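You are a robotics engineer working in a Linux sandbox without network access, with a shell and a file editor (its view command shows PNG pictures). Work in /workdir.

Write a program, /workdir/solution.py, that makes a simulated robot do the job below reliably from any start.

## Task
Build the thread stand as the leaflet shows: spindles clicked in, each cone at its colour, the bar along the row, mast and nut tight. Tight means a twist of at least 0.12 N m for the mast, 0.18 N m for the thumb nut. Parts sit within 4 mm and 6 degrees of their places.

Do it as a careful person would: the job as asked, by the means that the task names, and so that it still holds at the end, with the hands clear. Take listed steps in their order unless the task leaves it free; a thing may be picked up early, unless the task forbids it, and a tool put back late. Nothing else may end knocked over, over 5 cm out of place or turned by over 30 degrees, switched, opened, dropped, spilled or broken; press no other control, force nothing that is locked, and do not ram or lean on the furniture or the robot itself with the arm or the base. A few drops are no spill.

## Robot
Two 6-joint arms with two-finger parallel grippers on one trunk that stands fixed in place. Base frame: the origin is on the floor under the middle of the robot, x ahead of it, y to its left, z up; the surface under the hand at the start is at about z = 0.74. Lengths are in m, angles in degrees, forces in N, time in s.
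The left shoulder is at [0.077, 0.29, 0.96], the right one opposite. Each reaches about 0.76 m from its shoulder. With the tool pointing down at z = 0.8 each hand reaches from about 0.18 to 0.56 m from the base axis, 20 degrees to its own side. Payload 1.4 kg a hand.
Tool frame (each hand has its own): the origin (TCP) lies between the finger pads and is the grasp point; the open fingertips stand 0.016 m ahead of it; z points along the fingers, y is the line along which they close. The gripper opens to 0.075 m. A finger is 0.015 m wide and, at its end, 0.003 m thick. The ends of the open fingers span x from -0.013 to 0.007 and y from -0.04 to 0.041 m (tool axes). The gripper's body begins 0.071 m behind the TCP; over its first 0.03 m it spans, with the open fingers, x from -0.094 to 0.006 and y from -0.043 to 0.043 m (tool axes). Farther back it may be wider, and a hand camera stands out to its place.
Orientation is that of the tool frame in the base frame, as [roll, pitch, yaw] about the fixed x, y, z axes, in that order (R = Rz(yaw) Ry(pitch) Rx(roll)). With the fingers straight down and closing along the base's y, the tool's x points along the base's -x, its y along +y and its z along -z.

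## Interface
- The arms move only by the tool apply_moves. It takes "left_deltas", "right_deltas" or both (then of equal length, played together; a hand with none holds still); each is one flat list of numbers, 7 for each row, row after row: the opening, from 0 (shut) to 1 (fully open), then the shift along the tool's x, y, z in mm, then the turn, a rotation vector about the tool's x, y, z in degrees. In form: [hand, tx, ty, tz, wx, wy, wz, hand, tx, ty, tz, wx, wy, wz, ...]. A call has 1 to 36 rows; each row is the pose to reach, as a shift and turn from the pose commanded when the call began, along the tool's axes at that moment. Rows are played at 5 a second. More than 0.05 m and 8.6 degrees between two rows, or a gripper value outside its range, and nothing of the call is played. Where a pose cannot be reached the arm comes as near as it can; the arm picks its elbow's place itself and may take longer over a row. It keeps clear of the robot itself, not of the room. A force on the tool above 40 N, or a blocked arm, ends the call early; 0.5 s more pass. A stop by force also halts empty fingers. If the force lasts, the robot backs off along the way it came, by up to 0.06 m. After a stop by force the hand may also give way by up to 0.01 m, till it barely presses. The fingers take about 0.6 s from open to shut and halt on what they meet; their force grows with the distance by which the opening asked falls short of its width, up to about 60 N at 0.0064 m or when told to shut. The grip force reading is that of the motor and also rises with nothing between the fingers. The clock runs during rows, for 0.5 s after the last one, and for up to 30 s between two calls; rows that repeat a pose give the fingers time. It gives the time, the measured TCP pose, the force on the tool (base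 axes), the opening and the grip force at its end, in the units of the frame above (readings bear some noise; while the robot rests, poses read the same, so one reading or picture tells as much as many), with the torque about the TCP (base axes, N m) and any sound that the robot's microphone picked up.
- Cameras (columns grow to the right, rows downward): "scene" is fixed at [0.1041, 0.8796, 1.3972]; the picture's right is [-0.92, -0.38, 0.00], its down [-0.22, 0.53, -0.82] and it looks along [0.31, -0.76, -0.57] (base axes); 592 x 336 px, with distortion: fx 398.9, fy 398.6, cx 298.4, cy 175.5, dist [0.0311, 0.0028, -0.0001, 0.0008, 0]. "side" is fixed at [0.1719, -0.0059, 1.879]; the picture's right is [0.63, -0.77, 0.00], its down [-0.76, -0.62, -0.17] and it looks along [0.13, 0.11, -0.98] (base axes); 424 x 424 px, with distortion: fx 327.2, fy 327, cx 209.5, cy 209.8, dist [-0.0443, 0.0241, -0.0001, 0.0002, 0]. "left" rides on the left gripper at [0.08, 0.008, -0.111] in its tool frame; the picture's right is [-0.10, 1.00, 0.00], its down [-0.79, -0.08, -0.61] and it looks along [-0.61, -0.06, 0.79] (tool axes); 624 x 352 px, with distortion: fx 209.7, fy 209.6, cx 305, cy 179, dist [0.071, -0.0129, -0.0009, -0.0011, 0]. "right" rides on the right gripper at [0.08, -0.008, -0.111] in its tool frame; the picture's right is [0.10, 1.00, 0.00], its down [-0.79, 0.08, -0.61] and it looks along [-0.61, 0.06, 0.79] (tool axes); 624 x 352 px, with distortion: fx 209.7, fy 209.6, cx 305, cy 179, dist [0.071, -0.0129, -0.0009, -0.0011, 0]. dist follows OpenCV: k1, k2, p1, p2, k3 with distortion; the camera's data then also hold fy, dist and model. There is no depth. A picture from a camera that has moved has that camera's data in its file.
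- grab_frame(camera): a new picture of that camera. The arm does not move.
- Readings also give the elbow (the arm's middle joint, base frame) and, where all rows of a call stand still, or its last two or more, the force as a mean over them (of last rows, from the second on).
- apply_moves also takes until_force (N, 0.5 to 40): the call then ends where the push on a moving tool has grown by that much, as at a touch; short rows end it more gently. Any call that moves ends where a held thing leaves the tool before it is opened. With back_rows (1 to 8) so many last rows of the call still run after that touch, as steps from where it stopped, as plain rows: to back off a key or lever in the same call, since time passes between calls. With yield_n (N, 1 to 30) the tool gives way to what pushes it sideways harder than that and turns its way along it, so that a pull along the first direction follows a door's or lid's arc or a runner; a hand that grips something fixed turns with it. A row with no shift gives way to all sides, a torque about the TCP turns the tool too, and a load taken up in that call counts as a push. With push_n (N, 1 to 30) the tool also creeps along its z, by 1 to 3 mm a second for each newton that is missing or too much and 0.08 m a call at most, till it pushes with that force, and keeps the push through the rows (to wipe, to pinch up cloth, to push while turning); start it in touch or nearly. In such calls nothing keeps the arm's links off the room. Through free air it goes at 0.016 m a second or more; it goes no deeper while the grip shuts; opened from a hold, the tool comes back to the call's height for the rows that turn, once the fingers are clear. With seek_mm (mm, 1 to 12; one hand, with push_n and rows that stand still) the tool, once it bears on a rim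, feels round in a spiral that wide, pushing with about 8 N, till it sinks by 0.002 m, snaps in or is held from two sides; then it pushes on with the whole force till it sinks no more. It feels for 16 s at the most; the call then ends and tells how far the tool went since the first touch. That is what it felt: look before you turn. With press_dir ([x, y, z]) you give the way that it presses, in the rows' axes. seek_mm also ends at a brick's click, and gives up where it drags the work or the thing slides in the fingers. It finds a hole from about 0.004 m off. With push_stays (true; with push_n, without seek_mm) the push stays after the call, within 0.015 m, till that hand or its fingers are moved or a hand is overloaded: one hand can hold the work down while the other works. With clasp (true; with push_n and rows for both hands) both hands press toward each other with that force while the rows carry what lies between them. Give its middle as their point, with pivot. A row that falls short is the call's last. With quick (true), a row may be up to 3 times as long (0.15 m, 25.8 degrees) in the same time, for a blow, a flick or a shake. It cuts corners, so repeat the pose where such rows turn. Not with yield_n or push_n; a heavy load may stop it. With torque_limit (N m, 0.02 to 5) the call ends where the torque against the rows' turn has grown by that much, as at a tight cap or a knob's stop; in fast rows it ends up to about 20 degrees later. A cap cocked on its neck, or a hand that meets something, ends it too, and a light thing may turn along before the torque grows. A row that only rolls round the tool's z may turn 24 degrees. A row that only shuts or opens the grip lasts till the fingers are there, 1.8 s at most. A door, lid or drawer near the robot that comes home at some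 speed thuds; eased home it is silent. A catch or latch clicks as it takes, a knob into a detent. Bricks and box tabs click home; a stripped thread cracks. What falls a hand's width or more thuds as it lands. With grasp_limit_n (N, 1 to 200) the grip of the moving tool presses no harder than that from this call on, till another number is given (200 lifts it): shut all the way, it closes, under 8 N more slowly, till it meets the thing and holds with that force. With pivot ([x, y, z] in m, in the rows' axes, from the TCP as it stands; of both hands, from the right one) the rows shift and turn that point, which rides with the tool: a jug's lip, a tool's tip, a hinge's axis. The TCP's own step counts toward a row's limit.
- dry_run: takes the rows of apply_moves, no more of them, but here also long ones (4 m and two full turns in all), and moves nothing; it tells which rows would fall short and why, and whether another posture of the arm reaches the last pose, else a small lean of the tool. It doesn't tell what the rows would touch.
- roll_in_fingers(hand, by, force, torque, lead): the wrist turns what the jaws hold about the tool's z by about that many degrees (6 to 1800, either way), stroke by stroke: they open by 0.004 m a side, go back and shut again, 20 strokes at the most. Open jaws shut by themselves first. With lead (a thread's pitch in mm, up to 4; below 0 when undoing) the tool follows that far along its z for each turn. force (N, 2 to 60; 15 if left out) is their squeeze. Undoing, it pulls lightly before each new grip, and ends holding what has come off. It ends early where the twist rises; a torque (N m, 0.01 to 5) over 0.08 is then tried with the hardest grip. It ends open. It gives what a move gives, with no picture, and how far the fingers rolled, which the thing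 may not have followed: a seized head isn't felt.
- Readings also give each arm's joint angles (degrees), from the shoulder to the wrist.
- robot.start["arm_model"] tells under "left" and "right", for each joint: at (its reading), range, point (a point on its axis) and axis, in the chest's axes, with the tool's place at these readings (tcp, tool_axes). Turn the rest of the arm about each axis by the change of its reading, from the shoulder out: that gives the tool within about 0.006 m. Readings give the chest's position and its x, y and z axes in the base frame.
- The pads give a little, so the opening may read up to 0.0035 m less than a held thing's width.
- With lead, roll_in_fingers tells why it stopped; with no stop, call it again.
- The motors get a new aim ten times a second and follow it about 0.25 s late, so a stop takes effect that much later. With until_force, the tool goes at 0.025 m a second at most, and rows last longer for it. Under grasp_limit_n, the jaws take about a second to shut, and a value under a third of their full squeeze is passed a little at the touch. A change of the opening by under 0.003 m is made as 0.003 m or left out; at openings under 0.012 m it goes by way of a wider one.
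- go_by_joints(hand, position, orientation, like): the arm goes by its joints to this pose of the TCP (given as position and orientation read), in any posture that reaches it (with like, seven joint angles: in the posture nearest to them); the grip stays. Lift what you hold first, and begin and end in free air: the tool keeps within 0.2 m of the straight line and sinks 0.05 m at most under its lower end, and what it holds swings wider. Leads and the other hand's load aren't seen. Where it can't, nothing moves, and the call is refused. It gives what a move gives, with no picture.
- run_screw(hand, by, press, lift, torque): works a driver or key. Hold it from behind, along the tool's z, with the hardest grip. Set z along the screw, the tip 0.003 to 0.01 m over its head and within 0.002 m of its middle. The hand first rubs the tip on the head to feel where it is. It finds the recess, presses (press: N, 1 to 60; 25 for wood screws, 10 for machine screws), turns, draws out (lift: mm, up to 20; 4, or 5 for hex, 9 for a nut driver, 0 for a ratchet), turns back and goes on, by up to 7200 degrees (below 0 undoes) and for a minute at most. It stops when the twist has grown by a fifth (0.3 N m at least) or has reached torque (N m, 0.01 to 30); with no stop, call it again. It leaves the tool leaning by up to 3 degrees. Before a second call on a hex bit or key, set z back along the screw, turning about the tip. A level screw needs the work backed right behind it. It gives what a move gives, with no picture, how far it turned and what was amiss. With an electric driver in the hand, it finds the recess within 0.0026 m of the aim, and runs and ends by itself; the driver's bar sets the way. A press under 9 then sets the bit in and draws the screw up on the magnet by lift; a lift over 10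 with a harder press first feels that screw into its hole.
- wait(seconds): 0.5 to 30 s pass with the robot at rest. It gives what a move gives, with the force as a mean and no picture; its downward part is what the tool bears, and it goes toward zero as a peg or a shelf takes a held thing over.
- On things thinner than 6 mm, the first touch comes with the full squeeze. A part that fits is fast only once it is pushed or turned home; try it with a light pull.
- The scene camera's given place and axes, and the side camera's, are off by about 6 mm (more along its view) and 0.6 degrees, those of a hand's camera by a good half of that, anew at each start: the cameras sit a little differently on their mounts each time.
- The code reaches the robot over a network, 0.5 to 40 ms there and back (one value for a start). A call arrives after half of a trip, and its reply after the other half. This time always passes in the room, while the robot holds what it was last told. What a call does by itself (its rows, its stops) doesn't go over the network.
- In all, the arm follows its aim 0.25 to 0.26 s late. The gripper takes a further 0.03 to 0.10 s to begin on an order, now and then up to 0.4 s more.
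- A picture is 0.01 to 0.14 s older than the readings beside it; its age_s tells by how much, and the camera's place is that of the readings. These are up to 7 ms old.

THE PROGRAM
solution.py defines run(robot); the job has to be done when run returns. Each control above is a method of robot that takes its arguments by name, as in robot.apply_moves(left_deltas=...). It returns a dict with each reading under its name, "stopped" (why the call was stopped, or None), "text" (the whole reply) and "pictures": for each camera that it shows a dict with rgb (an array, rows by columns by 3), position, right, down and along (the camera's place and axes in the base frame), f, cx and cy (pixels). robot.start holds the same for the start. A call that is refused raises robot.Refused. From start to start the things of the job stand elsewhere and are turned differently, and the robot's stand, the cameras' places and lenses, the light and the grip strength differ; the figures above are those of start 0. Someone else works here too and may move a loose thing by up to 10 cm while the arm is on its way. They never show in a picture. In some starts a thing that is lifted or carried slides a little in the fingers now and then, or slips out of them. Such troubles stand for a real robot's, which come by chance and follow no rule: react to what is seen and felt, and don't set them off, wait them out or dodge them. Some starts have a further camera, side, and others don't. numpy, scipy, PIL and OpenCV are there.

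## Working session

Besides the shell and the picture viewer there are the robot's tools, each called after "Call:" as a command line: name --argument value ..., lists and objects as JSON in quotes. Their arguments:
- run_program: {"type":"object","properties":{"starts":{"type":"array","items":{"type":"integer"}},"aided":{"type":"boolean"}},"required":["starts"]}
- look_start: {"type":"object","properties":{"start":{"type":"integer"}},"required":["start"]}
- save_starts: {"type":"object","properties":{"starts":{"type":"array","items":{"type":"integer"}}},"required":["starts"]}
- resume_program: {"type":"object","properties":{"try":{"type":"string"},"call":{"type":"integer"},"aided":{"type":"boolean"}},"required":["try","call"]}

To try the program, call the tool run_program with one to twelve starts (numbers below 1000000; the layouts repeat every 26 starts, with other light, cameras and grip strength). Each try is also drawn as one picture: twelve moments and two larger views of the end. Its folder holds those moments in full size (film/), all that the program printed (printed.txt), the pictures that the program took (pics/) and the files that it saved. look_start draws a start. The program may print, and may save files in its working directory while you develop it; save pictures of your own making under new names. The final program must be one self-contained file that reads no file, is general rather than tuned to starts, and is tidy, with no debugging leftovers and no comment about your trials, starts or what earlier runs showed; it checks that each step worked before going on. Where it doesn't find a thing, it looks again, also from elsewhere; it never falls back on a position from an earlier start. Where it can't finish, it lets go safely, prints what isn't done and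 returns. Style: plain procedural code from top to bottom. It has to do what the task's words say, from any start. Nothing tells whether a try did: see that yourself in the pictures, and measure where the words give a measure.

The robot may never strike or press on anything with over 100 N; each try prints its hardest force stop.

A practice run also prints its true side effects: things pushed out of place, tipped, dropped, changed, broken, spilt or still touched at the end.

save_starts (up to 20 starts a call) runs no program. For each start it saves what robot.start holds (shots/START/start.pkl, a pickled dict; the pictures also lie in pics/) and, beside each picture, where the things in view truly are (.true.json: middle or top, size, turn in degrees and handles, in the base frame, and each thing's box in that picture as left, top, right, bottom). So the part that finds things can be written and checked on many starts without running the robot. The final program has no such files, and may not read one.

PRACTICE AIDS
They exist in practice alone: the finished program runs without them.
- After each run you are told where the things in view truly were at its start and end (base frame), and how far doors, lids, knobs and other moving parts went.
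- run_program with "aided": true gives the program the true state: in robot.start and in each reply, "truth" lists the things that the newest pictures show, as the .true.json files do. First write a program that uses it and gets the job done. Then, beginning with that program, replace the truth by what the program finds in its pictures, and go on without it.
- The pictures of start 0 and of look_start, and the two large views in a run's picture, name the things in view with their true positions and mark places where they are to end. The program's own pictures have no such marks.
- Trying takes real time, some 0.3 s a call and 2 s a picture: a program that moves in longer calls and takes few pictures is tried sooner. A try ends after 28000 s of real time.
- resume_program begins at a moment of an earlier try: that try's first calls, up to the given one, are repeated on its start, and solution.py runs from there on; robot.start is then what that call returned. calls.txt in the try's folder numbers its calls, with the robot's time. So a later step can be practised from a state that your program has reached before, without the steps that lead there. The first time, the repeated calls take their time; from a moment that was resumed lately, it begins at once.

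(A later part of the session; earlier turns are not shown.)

```bash
cd /workdir; cat src/e_sight.py src/f_find.py
```

```text
# ---------------------------------------------------------------- pictures, and fitting outlines to them

PLAY = np.array([0.15, 0.05, 0.05, 0.08, 0.2, 0.2]) * DEG
FINGER_EDGE = np.array([(-37.4, 1.3, -20), (-7.1, -0.1, 14.2), (4.6, 0.3, 16.2), (5.7, 2.6, 15.7), (5.8, 7.5, -11.8),
                        (5.9, 17, -35)]) * MM

# How red, green and blue step up from outside an edge to inside it; all zero where either way is possible.
STEPS = {'any': (0, 0, 0), 'dark': (-0.35, -0.35, -0.3), 'bright': (0.3, 0.3, 0.4), 'plate': (1, 0, -0.3),
         'wood': (1, 0, -0.8), 'brass': (0.6, 0.4, -1), 'yellow': (0.5, 0.5, -1), 'orange': (1, -0.5, -0.5),
         'teal': (-1, 0.5, 0.5), 'purple': (0.5, -1.2, 0.7)}
LABEL_STEPS = [(0.2, 0.2, -1), (0.5, -0.2, -0.8), (-1, 0, 0), (0, -1, 0)]

# Flat rectangles: step, middle x and y, half length, half width, height.
RECTANGLES = {
    'base': [(STEPS['plate'], 0, 0, 179.2, 49.6, 13)] + [
        (step, x, -39.3, 17.85, 6.85, 13) for step, x in zip(LABEL_STEPS, (-140, -56, 56, 140))],
    'rack': [(STEPS['wood'], 0, 0, 115, 30, 22)],
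    'bar': [(STEPS['bright'], 0, 0, 158, 9, 8)]}
# Round bodies: step, radius and height below, radius and height above, which ends show, middle x and y.
ROUNDS = {
    'base': [('dark', 3.85, 28.5, 3.85, 28.5, 'both', x, 5.2) for x in (-140, -56, 0, 56, 140)],
    'bar': [('dark', 3.5, 8, 3.5, 8, 'both', 0, 0)] + [('dark', 2, 8.5, 2, 8.5, 'both', x, 0) for x in (-140, -56, 56, 140)],
    'spindle': [('any', 3.5, 18, 3.5, 97.5, 'top', 0, 0), ('any', 7, 12, 7, 15, 'both', 0, 0),
                ('any', 3.5, 0.5, 3.5, 9, 'foot', 0, 0)],
    'mast': [('dark', 10.5, 185, 10.5, 211, 'both', 0, 0), ('any', 6, 20, 6, 180, '', 0, 0),
             ('any', 3, 215, 3, 229.5, 'top', 0, 0), ('any', 9, 12, 9, 15, 'both', 0, 0),
             ('any', 4, 0.5, 4, 9, 'foot', 0, 0)],
    'dish': [('dark', 33, 0, 33, 4, 'both', 0, 0)],
    'adapter': [('any', 17.5, 0, 14.5, 42, 'both', 0, 0), ('dark', 4, 42, 4, 42, 'both', 0, 0)],
    'cone': [('colour', 30.5, 8, 25, 103, 'both', 0, 0), ('dark', 12.3, 113, 12.3, 113, 'both', 0, 0)],
    'nut': [('brass', 12.2, 4, 12.2, 14, 'both', 0, 0)]}


def mount_camera(arm):
    picture = world.robot.start['pictures'][arm.name]
    p, R, _, _ = chain(arm, arm.q)
    left, _, right = np.linalg.svd(np.array([picture['right'], picture['down'], picture['along']]).T)
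    arm.camera = make_thing('camera', R.T @ (picture['position'] - p), R.T @ left @ right, arm)
    arm.focal = np.array([picture['f'], picture.get('fy', picture['f'])])
    arm.centre = np.array([picture['cx'], picture['cy']])
    arm.dist = np.array(picture.get('dist', np.zeros(5)))
    arm.gain = np.ones(3) / 150


def stances_now():
    return {arm.name: arm.stance for arm in world.arms}


def look(arm):
    reply = world.robot.grab_frame(camera=arm.name)
    view = SimpleNamespace(arm=arm, rgb=reply['pictures'][arm.name]['rgb'], stances=stances_now())
    dev_look(view, reply)  # DEV
    return view


def image_of(view):
    """The picture with the light and the colour cast evened out."""
    return (view.rgb * view.arm.gain).astype(np.float32)


def project(arm, points):
    """Pixels of points given in the camera's axes."""
    x, y = np.moveaxis(points[..., :2] / np.maximum(points[..., 2:], 0.2 * np.linalg.norm(points, axis=-1, keepdims=True)), -1, 0)
    k1, k2, p1, p2, _ = arm.dist
    r2 = np.minimum(x * x + y * y, 3.5)
    k = 1 + k1 * r2 + k2 * r2 * r2
    return np.stack([x * k + 2 * p1 * x * y + p2 * (r2 + 2 * x * x),
                     y * k + p1 * (r2 + 2 * y * y) + 2 * p2 * x * y], -1) * arm.focal + arm.centre


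def sample(image, pixels):
    return cv2.remap(image, pixels.astype(np.float32), None, cv2.INTER_LINEAR, borderMode=cv2.BORDER_REPLICATE)


def edge_piece(points, inside, step, eye):
    """Resamples a polyline every few pixels: rows of point, direction, a point inside the shape, colour step."""
    along = np.r_[0, np.cumsum(np.linalg.norm(np.diff(unit(points - eye), axis=0), axis=1))]
    count = int(np.clip(along[-1] / 0.016, 2, 36))
    at = (np.arange(count) + 0.5)[:, None] / count * along[-1] + [-1e-4, 1e-4]
    before, after = np.stack([np.interp(at.T, along, column) for column in points.T], -1)
    return np.hstack([(before + after) / 2, unit(after - before), np.tile([*inside, *step], (count, 1))])


def outline(thing, eye):
    """The edges that a thing shows to an eye, both in the thing's own axes."""
    pieces = []
    if thing.kind.startswith('finger'):
        edge = FINGER_EDGE * [1, 1 if thing.kind == 'finger+' else -1, 1]
        pieces += [edge_piece(edge[i:i + 2], edge[[0, 2, 5]].mean(0), STEPS['dark'], eye) for i in range(5)]
    for step, *size in RECTANGLES.get(thing.kind, []):
        x, y, length, width, z = np.array(size) * MM
        corners = [x, y, z] + np.array([[-1, -1, 0], [1, -1, 0], [1, 1, 0], [-1, 1, 0], [-1, -1, 0]]) * [length, width, 0]
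        pieces += [edge_piece(np.linspace(a, b, 12), (x, y, z), step, eye) for a, b in zip(corners, corners[1:])]
    for step, r0, z0, r1, z1, ends, x, y in ROUNDS.get(thing.kind, []):
        step = STEPS[thing.colour if step == 'colour' else step]
        r0, z0, r1, z1, x, y = np.array([r0, z0, r1, z1, x, y]) * MM
        heading = np.arctan2(eye[1] - y, eye[0] - x)
        radius_at_eye = r0 + (r1 - r0) * (eye[2] - z0) / max(z1 - z0, MM)
        half = np.arccos(np.clip(radius_at_eye / np.hypot(eye[0] - x, eye[1] - y), -0.95, 0.95))
        near, far = heading + np.linspace(-half, half, 17), heading + np.linspace(half, 2 * np.pi - half, 17)
        foot, top = (np.c_[x + r * np.cos(a), y + r * np.sin(a), np.full(17, z)] for r, z, a in (
            (r0, z0, near if eye[2] > z0 else far), (r1, z1, far if eye[2] > z1 else near)))
        lines = [foot] * (ends in ('foot', 'both')) + [top] * (ends in ('top', 'both'))
        if z1 - z0 > 5 * MM:
            lines += [np.linspace([x + r0 * np.cos(a), y + r0 * np.sin(a), z0],
                                  [x + r1 * np.cos(a), y + r1 * np.sin(a), z1], 12) for a in near[[0, -1]]]
        pieces += [edge_piece(line, (x, y, (z0 + z1) / 2), step, eye) for line in lines]
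    return np.vstack(pieces)


def fingers_of(arm, width):
    return [make_thing(kind, [0, side * width / 2, 0], parent=arm) for kind, side in (('finger+', 1), ('finger-', -1))]


def screens(arm, stances):
    """All that may stand in the way of this arm's camera, with its pose at these stances."""
    things = [thing for thing in world.things if thing.kind not in ('zone', 'leaflet')]
    things.append(make_thing('palm', np.zeros(3), parent=other_arm(arm)))
    for each in world.arms:
        things += fingers_of(each, stances[each.name].width)
    return [(thing, *frame(thing, stances)[:2]) for thing in things]


def hidden(points, eye, blockers, owner=None):
    """Which points cannot be seen from the eye; the thing that they belong to counts a little smaller."""
    covered = np.zeros(len(points), bool)
    stop = 1 - 6 * MM / np.linalg.norm(points - eye, axis=1)
    for thing, p, R in blockers:
        origin, rays = (eye - p) @ R, (points - eye) @ R
        margin = -0.8 * MM if thing is owner else 1.2 * MM
        for shape in SOLIDS[thing.kind]:
            rate = rays @ shape.planes[:, :3].T + 1e-12
            crossing = (margin - shape.planes[:, 3] - shape.planes[:, :3] @ origin) / rate
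            covered |= np.where(rate < 0, crossing, 0).max(1) < np.minimum(np.where(rate > 0, crossing, 1).min(1), stop)
    return covered


def visible_edges(view, thing, blockers):
    """A thing's edges in a picture: pixel, outward normal, colour step, and how twists shift them along the normal."""
    eye, axes, camera_levers = frame(view.arm.camera, view.stances)
    p, R, levers = frame(thing, view.stances)
    edges = outline(thing, (eye - p) @ R)
    points = edges[:, :3] @ R.T + p
    seen = (points - eye) @ axes
    pixels = project(view.arm, seen)
    ok = (pixels > 3).all(1) & (pixels < np.array(view.rgb.shape[1::-1]) - 4).all(1) & (seen[:, 2] > 0.03)
    if not thing.kind.startswith('finger'):
        ok[ok] = ~hidden(points[ok], eye, blockers, thing)
    edges, points, seen, pixels = edges[ok], points[ok], seen[ok], pixels[ok]
    slopes = (project(view.arm, seen[:, None] + 1e-5 * axes) - pixels[:, None]) / 1e-5
    normals = unit(np.einsum('nk,nkp->np', edges[:, 3:6] @ R.T, slopes))[:, ::-1] * [1, -1]
    pull = np.einsum('nkp,np->nk', slopes, normals)
    outward = np.sign((pull * ((edges[:, :3] - edges[:, 6:9]) @ R.T)).sum(1))[:, None]
    pull = pull * outward
    return SimpleNamespace(view=view, thing=thing, pixels=pixels, normals=normals * outward, steps=edges[:, 9:],
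                           points=points, own=edges[:, :3], rows=np.c_[pull, np.cross(points, pull)],
                           levers=levers + [(vector, -twists) for vector, twists in camera_levers])


def contrast(change, steps):
    signed = np.einsum('nsc,nc->ns', change, steps)
    return np.where(steps.any(1)[:, None], signed, 0.6 * np.linalg.norm(change, axis=2))


def nearest_edges(image, edges, reach):
    """How far along its normal each edge truly lies, and how sure that is."""
    places = np.arange(-reach - 1.5, reach + 1.51, 0.5)
    line = edges.pixels[:, None] + edges.normals[:, None] * places[:, None]
    across = edges.normals[:, None, ::-1] * [0.8, -0.8]
    colours = (sample(image, line - across) + sample(image, line) + sample(image, line + across)) / 3
    strength = contrast((colours[:, :-4] + colours[:, 1:-3] - colours[:, 3:-1] - colours[:, 4:]) / 2, edges.steps)
    middle = strength[:, 1:-1]
    peak = (middle >= strength[:, :-2]) & (middle > strength[:, 2:])
    best = np.argmax(peak * np.sqrt(np.clip(middle, 0, 0.4)) * (1 - 0.5 * (places[3:-3] / reach) ** 2), axis=1)
    row = np.arange(len(best))
    a, b, c = (strength[row, best + k] for k in range(3))
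    offset = places[3:-3][best] + 0.25 * (c - a) / np.maximum(2 * b - a - c, 1e-6)
    sureness = peak[row, best] * np.clip((b - 0.02) / 0.06, 0, 1)
    return np.where(sureness > 0, offset, 0), sureness


def best_shift(image, group, reach):
    """The shift in the picture that lays these edges on the most contrast."""
    pixels, normals, steps = (np.vstack([getattr(edges, name) for edges in group]) for name in ('pixels', 'normals', 'steps'))
    stride, gap = (1, 1.2) if reach < 20 else (2, 2)
    shifts = np.mgrid[-reach:reach + 1:stride, -reach:reach + 1:stride].reshape(2, -1).T
    moved = pixels[:, None] + shifts
    change = sample(image, moved - gap * normals[:, None]) - sample(image, moved + gap * normals[:, None])
    score = np.sqrt(np.clip(contrast(change, steps) - 0.02, 0, 0.25)).sum(0)
    return shifts[np.argmax(score * (1 - 0.12 * (shifts ** 2).sum(1) / reach ** 2))]


def root_of(thing):
    return root_of(thing.parent) if hasattr(thing.parent, 'kind') else thing


def fit(sightings, free, reaches=(12, 4, 2.5, 1.5, 1.5)):
    """Adjusts the free vectors, each given with its doubt, till the things' outlines lie on the pictures' edges.

    sightings are pairs of a view and the things to look for in it. A reach over 6 pixels shifts whole outlines.
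    Returns the edges, each with how well the picture bears it out.
    """
    dev_snapshot('fit', sightings, free, reaches)  # DEV
    free = list({id(vector): (vector, doubt) for vector, doubt in free}.values())
    ends = np.cumsum([0] + [len(vector) for vector, _ in free])
    columns = {id(vector): slice(a, b) for (vector, _), a, b in zip(free, ends, ends[1:])}
    firmness = 1 / np.concatenate([np.broadcast_to(doubt, len(vector)) for vector, doubt in free]) ** 2
    images = [image_of(view) for view, _ in sightings]
    for reach in reaches:
        found = []
        for (view, things), image in zip(sightings, images):
            blockers = screens(view.arm, view.stances)
            seen = [edges for edges in (visible_edges(view, thing, blockers) for thing in things) if len(edges.pixels)]
            shifts = {}
            for edges in seen:
                root = root_of(edges.thing)
                if reach <= 6:
                    edges.offset, edges.sureness = nearest_edges(image, edges, reach)
                    continue
                if id(root) not in shifts:
                    shifts[id(root)] = best_shift(image, [e for e in seen if root_of(e.thing) is root], reach)
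                edges.offset, edges.sureness = edges.normals @ shifts[id(root)], np.full(len(edges.pixels), 0.03)
            found += seen
        if not found:
            return []
        for edges in found:
            edges.offset = edges.offset - edges.thing.bias[0]
            edges.slopes = np.zeros((len(edges.rows), ends[-1]))
            for vector, effect in [(v, edges.rows @ twists) for v, twists in edges.levers] + [(edges.thing.bias, 1.0)]:
                if id(vector) in columns:
                    edges.slopes[:, columns[id(vector)]] += effect
        slopes = np.vstack([edges.slopes for edges in found])
        offsets, sureness = (np.concatenate([getattr(edges, name) for edges in found]) for name in ('offset', 'sureness'))
        now = np.concatenate([vector for vector, _ in free])
        change = np.zeros(len(now))
        for spread in np.array([2, 1, 0.5, 0.3, 0.3]) * reach:
            weighted = slopes.T * (sureness / 0.7 ** 2 / (1 + ((offsets - slopes @ change) / spread) ** 2))
            change = np.linalg.solve(weighted @ slopes + np.diag(firmness), weighted @ offsets - firmness * now)
        for vector, _ in free:
            vector += change[columns[id(vector)]]
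    for edges in found:
        edges.borne = edges.sureness * (np.abs(edges.offset - edges.slopes @ change) < 0.8)
    return found


def support(found, thing, view=None):
    """The share of a thing's visible outline that the pictures bear out."""
    borne = [edges.borne for edges in found if edges.thing is thing and (view is None or edges.view is view)]
    return sum(b.sum() for b in borne) / (sum(len(b) for b in borne) + 6)


# ---------------------------------------------------------------- finding things on the table

CELL = 3 * MM
GRID = np.stack(np.meshgrid(np.arange(0.12, 0.82, CELL), np.arange(-0.66, 0.72, CELL), indexing='ij'), -1)
TABLE_COLOUR = np.array([0.78, 0.89, 1.0])
# Each paint's redness and yellowness, their spread, and its least and greatest brightness.
PAINTS = {'table': (-0.038, -0.06, 0.04, 0.5, 1.7), 'grey': (0.002, 0.014, 0.04, 0.56, 3), 'dark': (0, 0, 0.06, 0, 0.62),
          'wood': (0.095, 0.16, 0.07, 0.3, 3), 'brass': (0.085, 0.25, 0.1, 0.3, 3), 'yellow': (0.085, 0.33, 0.11, 0.4, 3),
          'orange': (0.28, 0.29, 0.13, 0.4, 3), 'teal': (-0.27, -0.11, 0.14, 0.2, 3), 'purple': (0.125, -0.14, 0.09, 0.2, 3)}


def disc(inner, outer):
    return lambda x, y: (np.hypot(x, y) >= inner) & (np.hypot(x, y) <= outer)


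def oblong(length, width, hollow=None, at=(0, 0)):
    def covers(x, y):
        beyond = np.maximum(np.abs(x - at[0]) - length, np.abs(y - at[1]) - width)
        return (beyond <= 0) & (beyond >= -(hollow or np.inf))
    return covers


# What shows where a thing stands: paint, height, region (mm), and how much it counts, below 0 for its absence.
STENCILS = {
    'base': [('grey', 12, oblong(172, 44), 1), ('grey', 12, oblong(200, 70, 14), -1)] + [
        (colour, 12, oblong(22, 10, at=(x, -39)), 1) for colour, x in zip(COLOURS, (-140, -56, 56, 140))],
    'rack': [('wood', 22, oblong(113, 28), 1), ('wood', 4, oblong(113, 28), 1), ('wood', 22, oblong(127, 42, 10), -1),
             ('free', 0, oblong(135, 50, 14), 1)],
    'bar': [('grey', 22, oblong(156, 7), 2), ('grey', 22, oblong(170, 22, 10), -2), ('free', 0, oblong(170, 40, 12), 1)],
    'leaflet': [('grey', 4, oblong(210, 25, at=(0, 25)), 1), ('free', 0, oblong(210, 15, at=(0, 15)), -1),
                ('free', 0, oblong(210, 12, at=(0, -12)), 1)],
    'dish': [('dark', 4, disc(0, 31), 1), ('dark', 4, disc(36, 44), -1), ('free', 0, disc(38, 48), 1)],
    'adapter': [('grey', 42, disc(4, 13), 1), ('grey', 22, disc(0, 14), 1), ('grey', 4, disc(0, 16), 1),
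                ('free', 0, disc(0, 14), -1), ('free', 0, disc(26, 36), 3)],
    'cone': [('colour', 22, disc(0, 27), 1), ('colour', 90, disc(14, 24), 1), ('free', 0, disc(38, 50), 0.5)],
    'nut': [('brass', 12, disc(3, 11), 1), ('brass', 4, disc(0, 10), 1), ('free', 0, disc(18, 28), 2)]}
OBLONG = ('base', 'rack', 'bar', 'leaflet')


def table_pixels(view, height):
    """Where the cells of the grid at a height lie in a picture, and how much that picture counts for each."""
    eye, axes, _ = frame(view.arm.camera, view.stances)
    seen = (np.dstack([GRID, np.full(GRID.shape[:2], TABLE + height * MM)]) - eye) @ axes
    pixels = project(view.arm, seen).astype(np.float32)
    half = view.stances[view.arm.name].width / 2
    hand = np.array([(x, side * (y + half), z) for side in (1, -1) for x, y, z in (
        (0.009, 0.007, 0.02), (0.009, 0.036, -0.058), (-0.09, 0.036, -0.058))])
    mask = np.ones(view.rgb.shape[:2], np.float32)
    corners = project(view.arm, (hand - view.arm.camera.place) @ view.arm.camera.R)
    cv2.fillConvexPoly(mask, cv2.convexHull(np.vstack([corners, corners + [0, 300]]).astype(np.int32)), 0)
    return pixels, cv2.remap(mask, pixels, None, cv2.INTER_NEAREST) * (seen[..., 2] > 0.05) / (seen ** 2).sum(2)


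def balance(arm, views):
    """Sets a camera's gains so that the table gets its standard colour."""
    middle = (np.abs(GRID - [0.42, 0]) < [0.2, 0.45]).all(2)
    colours = []
    for view in views:
        pixels, weight = table_pixels(view, 0)
        colours.append(sample(view.rgb, pixels)[middle & (weight > 0)].astype(float))
    colours = np.vstack(colours)
    hues = colours / (colours.sum(1, keepdims=True) + 1)
    arm.gain = TABLE_COLOUR / np.median(colours[np.abs(hues - np.median(hues, 0)).max(1) < 0.015], 0)


def likeness(image, paint):
    redness, yellowness, spread, darkest, brightest = PAINTS[paint]
    r, g, b = np.moveaxis(cv2.GaussianBlur(image, (0, 0), 0.6), 2, 0)
    total, bright = r + g + b + 0.15, np.maximum(np.maximum(r, g), b)
    off = (((r - g) / total - redness) ** 2 + (((r + g) / 2 - b) / total - yellowness) ** 2) / spread ** 2
    return (np.exp(-off * off) * np.clip(np.minimum(bright - darkest, brightest - bright) / 0.12 + 0.5, 0, 1)).astype(np.float32)


def chart(views):
    """Maps of the table, by paint and height, of how far the pictures agree that the paint is there."""
    wanted = {(paint, height) for stencil in STENCILS.values() for name, height, _, _ in stencil
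              for paint in (COLOURS if name == 'colour' else [name]) if name != 'free'}
    heights = {height for _, height in wanted} | {0}
    sums = dict.fromkeys(wanted, 0)
    weights = dict.fromkeys(heights, 1.0)
    free = np.zeros(GRID.shape[:2])
    for view in views:
        image = image_of(view)
        paints = {paint: likeness(image, paint) for paint in PAINTS}
        for height in heights:
            pixels, weight = table_pixels(view, height)
            weights[height] = weights[height] + weight
            for paint, _ in (key for key in wanted if key[1] == height):
                sums[paint, height] = sums[paint, height] + weight * sample(paints[paint], pixels)
            if height == 0:
                free = np.maximum(free, (weight > 0) * sample(paints['table'], pixels))
    return {('free', 0): free, **{key: total / weights[key[1]] for key, total in sums.items()}}


def match(maps, kind, colour=None):
    """For each cell, how well a thing of this kind fits there, and at which yaw."""
    reach, yaws = (74, np.arange(-135, -44, 3.0) * DEG) if kind in OBLONG else (17, np.zeros(1))
    x, y = np.mgrid[-reach:reach + 1, -reach:reach + 1] * CELL / MM
    scores = np.ones((len(yaws), *GRID.shape[:2]), np.float32)
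    for score, yaw in zip(scores, yaws):
        for paint, height, region, weight in STENCILS[kind]:
            kernel = region(x * np.cos(yaw) + y * np.sin(yaw), y * np.cos(yaw) - x * np.sin(yaw)).astype(np.float32)
            share = cv2.filter2D(maps[colour if paint == 'colour' else paint, height].astype(np.float32), -1,
                                 kernel / kernel.sum(), borderType=cv2.BORDER_CONSTANT)
            score *= np.clip(share if weight > 0 else 1 - share, 0.03, 1) ** abs(weight)
    return scores.max(0) ** (1 / len(STENCILS[kind])), yaws[scores.argmax(0)]


def spot(maps, kind, colour=None, count=1, known=()):
    """The best fitting things of a kind that do not stand where known ones do, each with its score."""
    scores, yaws = match(maps, kind, colour)
    cells = np.dstack([GRID, np.full(GRID.shape[:2], TABLE + 8 * MM)])
    found = []
    for thing in known:
        scores[gaps_to(thing, cells, np.array(0.0)) < 12 * MM] = 0
    for _ in range(count):
        best = np.unravel_index(scores.argmax(), scores.shape)
        thing = make_thing(kind, [*GRID[best], TABLE + (14 * MM if kind == 'bar' else 0)], turn(yaws[best] * UP), colour=colour)
        thing.score = scores[best]
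        scores[np.linalg.norm(GRID - GRID[best], axis=2) < 0.04] = 0
        found.append(thing)
    return found
```

```bash
cd /workdir; cat src/g_survey.py src/h_plan.py
```

```text
# ---------------------------------------------------------------- survey and calibration

FIXED = 1e-6
ON_TABLE = np.array([8 * MM, 8 * MM, FIXED, FIXED, FIXED, 2 * DEG])
# Tool x, y, z, yaw and pitch (degrees) from which the left hand surveys its side; the right one mirrors them.
OUTLOOKS = np.array([(0.24, 0.47, 1.0, 0, 3), (0.32, 0.50, 0.99, -55, 22), (0.36, 0.30, 1.0, -10, 8),
                     (0.26, 0.24, 1.0, -5, 3), (0.26, 0.08, 1.02, -12, 12), (0.38, 0.10, 1.06, -25, 25),
                     (0.30, 0.0, 1.06, -75, 27), (0.30, 0.20, 0.98, 70, 14)])
WANTED = [('rack', None, 1), ('bar', None, 1), *(('cone', colour, 1) for colour in COLOURS), ('dish', None, 4),
          ('adapter', None, 4), ('nut', None, 1)]


def calibrate(views, reaches):
    """Fits joint offsets, camera mounts and the base's pose to these pictures; returns those that show the base."""
    base = world.base
    free = [(base.slack, [0.05, 0.05, FIXED, FIXED, FIXED, 6 * DEG]), (base.bias, 0.3)]
    sightings = [(view, [base]) for view in views]
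    for arm in world.arms:
        free += [(arm.zero, 2.2 * DEG), (arm.shift, 10 * MM), (arm.camera.slack, [3.5 * MM] * 3 + [0.35 * DEG] * 3)]
        sightings += [(view, fingers_of(arm, view.stances[arm.name].width)) for view in views if view.arm is arm][:2]
    free += [(view.stances[view.arm.name].play, PLAY) for view in views]
    found = fit(sightings, free, reaches)
    return [view for view in views if support(found, base, view) > 0.4]


def shows_base(view):
    return len(visible_edges(view, world.base, screens(view.arm, view.stances)).pixels) > 70


def find_base(views):
    """Finds the base plate in each arm's pictures and makes both arms agree on where it is."""
    world.base, anchors = None, []
    for arm in world.arms:
        own = [view for view in views if view.arm is arm]
        balance(arm, own)
        own.sort(key=lambda view: -table_pixels(view, 0)[1][(np.abs(GRID - [0.4, 0.04]) < [0.1, 0.25]).all(2)].clip(0, 1).sum())
        seen, view = max(((spot(chart([view]), 'base')[0], view) for view in own[:4]), key=lambda pair: pair[0].score)
        if seen.score < 0.15:
            raise Setback(f'the {arm.name} camera does not find the base')
        world.base = world.base or seen
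        p, R, _ = frame(world.base)
        swing = yaw_of(R) - yaw_of(seen.R)
        foot = arm.point[0] + arm.shift
        arm.zero[0] += swing * arm.axis[0, 2]
        arm.shift += p - foot - turn(swing * UP) @ (seen.place - foot)
        anchors.append(view)
        calibrate(anchors, (12, 6, 5, 4, 3, 2))
    return calibrate([view for view in views if shows_base(view)], (26, 6, 4, 3, 2))


def level(thing):
    """Takes over a thing's fitted place and heading, with the thing standing upright at its old height."""
    p, R, _ = frame(thing)
    put(thing, [p[0], p[1], thing.place[2]], turn(yaw_of(R) * UP))


def viewpoints(arm, target, distances, elevations, skews, margin):
    """The free postures with the target in the clear part of the picture, and the camera's place in each."""
    around, distance, elevation, skew, below = (values.ravel() for values in np.meshgrid(
        np.arange(0, 360, 15) * DEG, distances, np.array(elevations) * DEG, np.array(skews) * DEG, [14 * DEG, 25 * DEG]))
    eyes = target + distance[:, None] * np.c_[np.cos(elevation) * np.cos(around), np.cos(elevation) * np.sin(around),
                                              np.sin(elevation)]
    R = facing(around + np.pi + skew, 52.4 * DEG - elevation + below)
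    q, ok = solve(arm, eyes - R @ arm.camera.place, R)
    ok &= wrist_is_safe(q) & (q > arm.low + 3 * DEG).all(1) & (q < arm.high - 3 * DEG).all(1)
    ok[ok] = clearance(arm, q[ok], WIDEST, arm.load) > margin
    return q[ok], eyes[ok]


def look_from(arm, postures):
    """Takes a picture from each of these postures that can be reached, and parks the arm."""
    views = []
    for q in postures:
        try:
            travel(arm, q)
        except Setback as setback:
            print(f'a view is left out: {setback}')
            continue
        views.append(look(arm))
    park(arm)
    return views


def look_round(scatter):
    """Pictures of the whole table from above all that may stand on it."""
    for arm in sorted(world.arms, key=lambda arm: -abs(tool_pose(arm)[0][1])):
        park(arm)
    zone = make_thing('zone', [0.4, 0, TABLE])
    world.things.append(zone)
    views = []
    try:
        for arm in world.arms:
            side = np.sign(arm.point[0, 1])
            poses = OUTLOOKS + scatter * world.random.uniform(-1, 1, OUTLOOKS.shape) * [0.03, 0.06, 0, 15, 0]
            q, ok = solve(arm, poses[:, :3] * [1, side, 1], facing(poses[:, 3] * side * DEG, poses[:, 4] * DEG))
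            views += look_from(arm, q[ok & (clearance(arm, q, WIDEST, arm.load) > 0.02)])
    finally:
        world.things = [thing for thing in world.things if thing is not zone]
    return views


def look_closely(arm, target, count):
    """Pictures of a place from postures that differ as much as they can."""
    q, _ = viewpoints(arm, target, [0.24, 0.3], [35, 50, 65], [0], 0.035)
    chosen = [arm.q]
    for _ in range(min(count, len(q))):
        chosen.append(q[np.linalg.norm(q[:, None] - chosen, axis=2).min(1).argmax()])
    return look_from(arm, sorted(chosen[1:], key=lambda posture: posture[5]))


def refine(views, things):
    """Sharpens the places of things that stand on the table; returns how well the pictures bear each out."""
    sightings = [(view, things) for view in views]
    free = [(thing.slack, ON_TABLE) for thing in things] + [(view.stances[view.arm.name].play, PLAY) for view in views]
    found = fit(sightings, free, (5, 3, 2))
    for thing in things:
        level(thing)
    return [support(found, thing) for thing in things]


def fill_rack(views, rack, counts):
    """Finds out in which of the rack's holes the mast and the spindles stand."""
    holes = list(np.arange(-2, 3) * 45 * MM)
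    for kind in ('mast', 'spindle'):
        rods = [make_thing(kind, [x, 0, 10 * MM], parent=rack) for x in holes] if counts[kind] else []
        for rod in rods:
            found = fit([(view, [rod]) for view in views], [(rod.slack, [1.5 * MM] * 3 + [0.5 * DEG] * 3)], (3, 2))
            rod.score = support(found, rod)
            rod.slack[:] = 0
        say(kind, 'in rack', np.array([rod.score for rod in rods]))  # DEV
        for rod in sorted(rods, key=lambda rod: -rod.score)[:counts[kind]]:
            if rod.score > 0.4:
                world.things.append(rod)
                holes.remove(rod.place[0])


def is_placed(thing):
    return thing is not world.base and root_of(thing) is world.base


def take_stock(views):
    """Replaces what is known of the loose things by what these pictures show."""
    dev_snapshot('stock', views)  # DEV
    kept = [thing for thing in world.things if is_placed(thing) or thing.kind == 'rest' or any(thing is arm.load for arm in world.arms)]
    world.things = [world.base] + kept
    maps = chart(views)
    if refine(views, [world.base])[0] < 0.5:
        seen = spot(maps, 'base')[0]
        put(world.base, seen.place, seen.R)
        refine(views, [world.base])
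    world.things += [leaflet for leaflet in spot(maps, 'leaflet') if leaflet.score > 0.6]
    loose = []
    for kind, colour, count in WANTED:
        count -= sum(thing.kind == kind and thing.colour == colour for thing in kept)
        loose += [thing for thing in spot(maps, kind, colour, count, world.things + loose) if thing.score > 0.55]
    world.things += loose
    for thing, borne in zip(loose, refine(views, loose)):
        say('  ', thing.kind, thing.colour, place_of(thing) * 1000, 'score %.2f borne %.2f' % (thing.score, borne))  # DEV
        if borne < 0.3:
            world.things = [other for other in world.things if other is not thing]
        elif thing.kind == 'bar' and not things_of('rest'):
            world.things.append(make_thing('rest', [*thing.place[:2], TABLE], thing.R))
    for rack in things_of('rack'):
        fill_rack(views, rack, {'mast': 1 - len(things_of('mast')), 'spindle': 4 - len(things_of('spindle'))})


def first_survey():
    """Finds the base, calibrates both arms on it from afar and from close by, and finds all the parts."""
    world.things = [make_thing('zone', [0.4, 0, TABLE])]
    views = look_round(0)
    world.things = []
    showing = calibrate(find_base(views), (3, 2, 1.5))
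    take_stock(views)
    close = [view for arm in world.arms for view in look_closely(arm, place_of(world.base), 4)]
    showing = calibrate(showing + [view for view in close if shows_base(view)], (10, 4, 2.5, 1.5, 1.5))
    if min(sum(view.arm is arm for view in showing) for arm in world.arms) < 3:
        raise Setback('the base is not seen well enough to calibrate the arms')
    say('calibrated', len(showing), [(a.zero / DEG, a.shift * 1000, a.camera.slack[:3] * 1000) for a in world.arms])  # DEV
    level(world.base)
    world.things = [thing for thing in world.things if thing.kind != 'rest']
    take_stock(views + close)


# ---------------------------------------------------------------- choosing arm, grip and heading


def handling(tip, width, hover, approach, rim, seat, release, pitches, force=200):
    return SimpleNamespace(tip=tip * MM, width=width * MM, hover=hover * MM, approach=approach * MM, rim=rim * MM,
                           seat=seat * MM, release=release * MM, force=force, opening=min(WIDEST, (width + 20) * MM),
                           pitches=np.arange(pitches[0], pitches[1] + 1, 5) * DEG)


# Height of the fingertips on the part and its width there; how far above the part and above its rim the hand starts
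# to look; heights of its foot over the table at the rim, on its seat and where it may be let go; the fingers' pitches.
PARTS = {'mast': handling(190, 21, 50, 30, 28.5, 18, 18, (5, 60)),
         'spindle': handling(69, 7, 70, 40, 28.5, 18, 18, (5, 60)),
         'dish': handling(6.5, 20, 90, 40, 117, 33.5, 70, (-25, 60)),
         'adapter': handling(22, 31, 90, 40, 117, 48, 80, (-25, 60)),
         'cone': handling(75, 54, 70, 25, 117, 37.5, 37.5, (-20, 60), force=15),
         'bar': handling(2.5, 18, 80, 22, 248, 229, 229, (10, 45)),
         'nut': handling(5, 24, 90, 25, 248, 237, 240, (-25, 60))}
THREADED = ('mast', 'nut')
PAD = np.array([-1.5, 0, 9]) * MM
TURNS = np.arange(-110, 111, 10) * DEG
NO_WAY = 50.0


def make_grip(kind, arm, pitch, lean=0.0, draw=0.0):
    return SimpleNamespace(kind=kind, arm=arm, pitch=pitch, lean=lean, draw=draw, opening=PARTS[kind].opening + 1.2 * abs(draw),
                           cost=(pitch / (25 * DEG) - 1) ** 2 + abs(draw) / (8 * MM))


def upright(grip):
    return make_grip(grip.kind, grip.arm, grip.pitch)


def grips(kind):
    """The ways to take a part. To stay off the robot's body, the hand may lean aside and draw the bar over as it shuts."""
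    slants = [(0, 0)] + [(13 * DEG * side, draw * MM * side) for side in (1, -1) for draw in (7, 14)] * (kind == 'bar')
    return [make_grip(kind, arm, pitch, *slant) for arm in world.arms for pitch in PARTS[kind].pitches for slant in slants]


def planned_hold(kind, pitch, lean=0.0):
    """A part's foot and axes in the tool's axes when it is gripped upright with the fingers at this pitch."""
    R = turn([-lean, 0, 0]) @ facing(0, pitch)
    height = PARTS[kind].tip - 17 * MM * abs(lean) - (FINGER_EDGE[1:3] * [1, 0, 1] @ R[2]).min()
    return -R.T @ [-R[0] @ PAD, (height - 4 * MM) * np.tan(lean), height], R.T


def hold_of(part):
    (p, R, _), (p_tool, R_tool, _) = frame(part), frame(part.parent)
    return R_tool.T @ (p - p_tool), R_tool.T @ R


def tool_for(hold, foot, yaw, offset=np.zeros(3)):
    """The tool pose that has a held part upright with this heading, at an offset from a foot along its own axes."""
    heading = turn(np.ravel(yaw)[:, None] * UP).reshape(np.shape(yaw) + (3, 3))
    R = heading @ hold[1].T
    return foot + apply(heading, offset) - R @ hold[0], R


def way_in(grip, rise):
    """The offset from which the hand comes down on a part."""
    return np.multiply.outer(rise, [np.tan(max(-grip.pitch, 0)), np.tan(grip.lean), 1]) + [0, grip.draw, 0]


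def above(rises):
    return np.multiply.outer(rises, UP)


def column_costs(arm, hold, foot, yaws, offsets, width, ignore=()):
    """For each heading, how awkward it is to move the hand through these offsets from a foot."""
    q, ok = solve(arm, *tool_for(hold, foot, yaws[:, None], offsets))
    room = np.minimum(q - arm.low, arm.high - q).min((1, 2))
    ok = (ok & wrist_is_safe(q)).all(1) & (room > 2 * DEG)
    costs = np.full(len(yaws), np.inf)
    if ok.any():
        gaps = clearance(arm, q[ok].reshape(-1, 6), width, ignore=ignore, mind_other=False).reshape(-1, len(offsets)).min(1)
        costs[ok] = np.where(gaps < 2.5 * MM, np.inf, 5 * np.clip(1 - gaps / 0.016, 0, 1) ** 2 + (5 * DEG / room[ok]) ** 2
                             + (np.abs(q[ok, :, 4] - 90 * DEG).max(1) / (70 * DEG)) ** 2
                             + (np.abs(q[ok, :, 5]).max(1) / (130 * DEG)) ** 2 + (25 * DEG / q[ok, :, 2].min(1)) ** 2)
    return costs


def headings(arm, kind, foot, row):
    """The headings that a part may be handled with; the bar has to lie along its row."""
    return yaw_of(frame(row)[1]) + np.array([0, np.pi]) if kind == 'bar' else bearing(arm, foot) + TURNS


def best(costs, yaws):
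    return costs.min(), yaws[costs.argmin()]


def room_for(part, feet, yaws):
    """How far a part would be from all other things if it stood on each of these feet."""
    own = LOAD_BEADS[part.kind]
    centres = feet[:, None] + own[:, :3] @ turn(-above(yaws))
    return np.min([gaps_to(thing, centres, own[:, 3]).min(1) for thing in world.things if thing is not part], 0)


def picking(part, grip, spot=None):
    """The cost and the heading of the best way to take a part with this grip, where it is or at another spot."""
    grip = grip if spot is None else upright(grip)
    foot = place_of(spot or part)
    yaws = headings(grip.arm, part.kind, foot, spot or part)
    way = way_in(grip, [0, 0.025, 0.05, PARTS[part.kind].hover])
    costs = column_costs(grip.arm, planned_hold(part.kind, grip.pitch, grip.lean), foot, yaws, way, grip.opening + 4 * MM,
                         [part] + things_of('rest') * (part.kind == 'bar' and spot is None))
    if way[:, :2].any():
        for offset in way[2:]:
            costs[room_for(part, foot + turn(above(yaws)) @ offset, yaws) < 3 * MM] = np.inf
    return best(costs, yaws)


def on_base(seat, height):
    p, R, _ = frame(world.base)
    return p + R @ (seat + height * UP)


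def clockwise_runs(costs):
    """For each heading, over how many further headings the hand can turn clockwise."""
    runs = np.zeros(len(costs), int)
    for k in range(1, len(costs)):
        runs[k] = runs[k - 1] + 1 if np.isfinite(costs[k] + costs[k - 1]) else 0
    return runs


def placing(arm, kind, hold, seat):
    """The cost and the heading of the best way to bring a held part down to its seat."""
    data, foot = PARTS[kind], on_base(seat, 0)
    yaws = headings(arm, kind, foot, world.base)
    heights = np.linspace(data.release, data.rim + data.approach, 5)
    costs = column_costs(arm, hold, foot, yaws, above(heights), data.width + 16 * MM)
    if kind in THREADED:
        runs = clockwise_runs(column_costs(arm, hold, foot, yaws, above([data.rim - 8 * MM, data.rim + 0.02]), data.opening))
        costs += np.where(runs >= 6, 0.3 * np.clip(10 - runs, 0, 4), np.inf)
    elif data.release > data.seat:
        costs += np.isinf(column_costs(arm, hold, foot, yaws, above([data.seat + 5 * MM]), data.width + 16 * MM))
    return best(costs, yaws)


def picking_costs(part, spot=None):
    return np.array([picking(part, grip, spot)[0] + grip.cost for grip in grips(part.kind)])


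def placing_costs(kind, seat):
    return np.array([np.inf if grip.lean else placing(grip.arm, kind, planned_hold(kind, grip.pitch), seat)[0]
                     for grip in grips(kind)])


def stack_at(seat):
    return [thing for thing in world.things if thing.parent is world.base and abs(thing.place[0] - seat[0]) < 0.01]


def open_seats(kind):
    return [seat for seat in ([MIDDLE] if kind in ('mast', 'bar', 'nut') else SEATS)
            if all(thing.kind != kind for thing in stack_at(seat))]


def belongs(part, seat):
    return part.colour is None or SEATS[COLOURS.index(part.colour), 0] == seat[0]


def free_spots(part):
    """Places on the table with room for a part, the middle ones first."""
    x, y, yaws = (values.ravel() for values in np.meshgrid(
        np.arange(0.24, 0.6, 0.05), np.arange(-0.4, 0.46, 0.05), np.array([0, 45, 90, 135] if part.kind == 'bar' else [0]) * DEG))
    feet = np.c_[x, y, np.full(len(x), TABLE)]
    ok = (room_for(part, feet, yaws) > 0.03) & (x - np.abs(np.cos(yaws)) * LOAD_BEADS[part.kind][-1, 0] > 0.2)
    return [make_thing(part.kind, feet[k], turn(yaws[k] * UP)) for k in np.argsort(np.hypot(x - 0.36, y)) if ok[k]]


def plan_relay(part, taking, bringing):
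    """The grip and the free spot by which a part gets to where it can be taken to its seat."""
    options = []
    for spot in free_spots(part)[:40] * int(taking.min() < NO_WAY):
        standing = picking_costs(part, spot)
        cost = (taking + standing).min() + (standing + bringing).min()
        if cost < NO_WAY:
            options.append((cost, grips(part.kind)[(taking + standing).argmin()], spot))
        if len(options) == 6:
            break
    return min(options, key=lambda option: option[0])[1:] if options else None


def plan_next(kind):
    """Which part to take next, with which grip, for which seat, and where to set it down on the way, if need be."""
    dev_snapshot('plan', kind)  # DEV
    parts, seats = [part for part in things_of(kind) if not is_placed(part)], open_seats(kind)
    if not parts:
        raise Setback(f'no {kind} is in sight')
    taking, bringing = [picking_costs(part) for part in parts], [placing_costs(kind, seat) for seat in seats]
    costs = np.array([[min((a + b).min(), NO_WAY) if belongs(part, seat) else 10 * NO_WAY
                       for seat, b in zip(seats, bringing)] for part, a in zip(parts, taking)])
    for i, j in sorted(zip(*linear_sum_assignment(costs)), key=lambda pair: (abs(seats[pair[1]][0]), costs[pair])):
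        say('plan', kind, place_of(parts[i]) * 1000, seats[j][0], 'cost %.1f' % costs[i, j])  # DEV
        if costs[i, j] < NO_WAY:
            return parts[i], grips(kind)[(taking[i] + bringing[j]).argmin()], seats[j], None
        if belongs(parts[i], seats[j]) and kind not in ('mast', 'spindle'):
            relay = plan_relay(parts[i], taking[i], bringing[j])
            if relay:
                return parts[i], relay[0], seats[j], relay[1]
    raise Setback(f'no {kind} can be brought to its seat')


def plan_bar_ahead(bar):
    """The grip and the spot to which to move the bar now, if the cones would leave no room to take it later."""
    taking, bringing = picking_costs(bar), placing_costs('bar', MIDDLE)
    present = world.things
    world.things = present + [make_thing('cone', seat + PARTS['cone'].seat * UP, parent=world.base) for seat in SEATS]
    relay = plan_relay(bar, taking, bringing) if (picking_costs(bar) + bringing).min() > 7 else None
    world.things = present
    return relay
```

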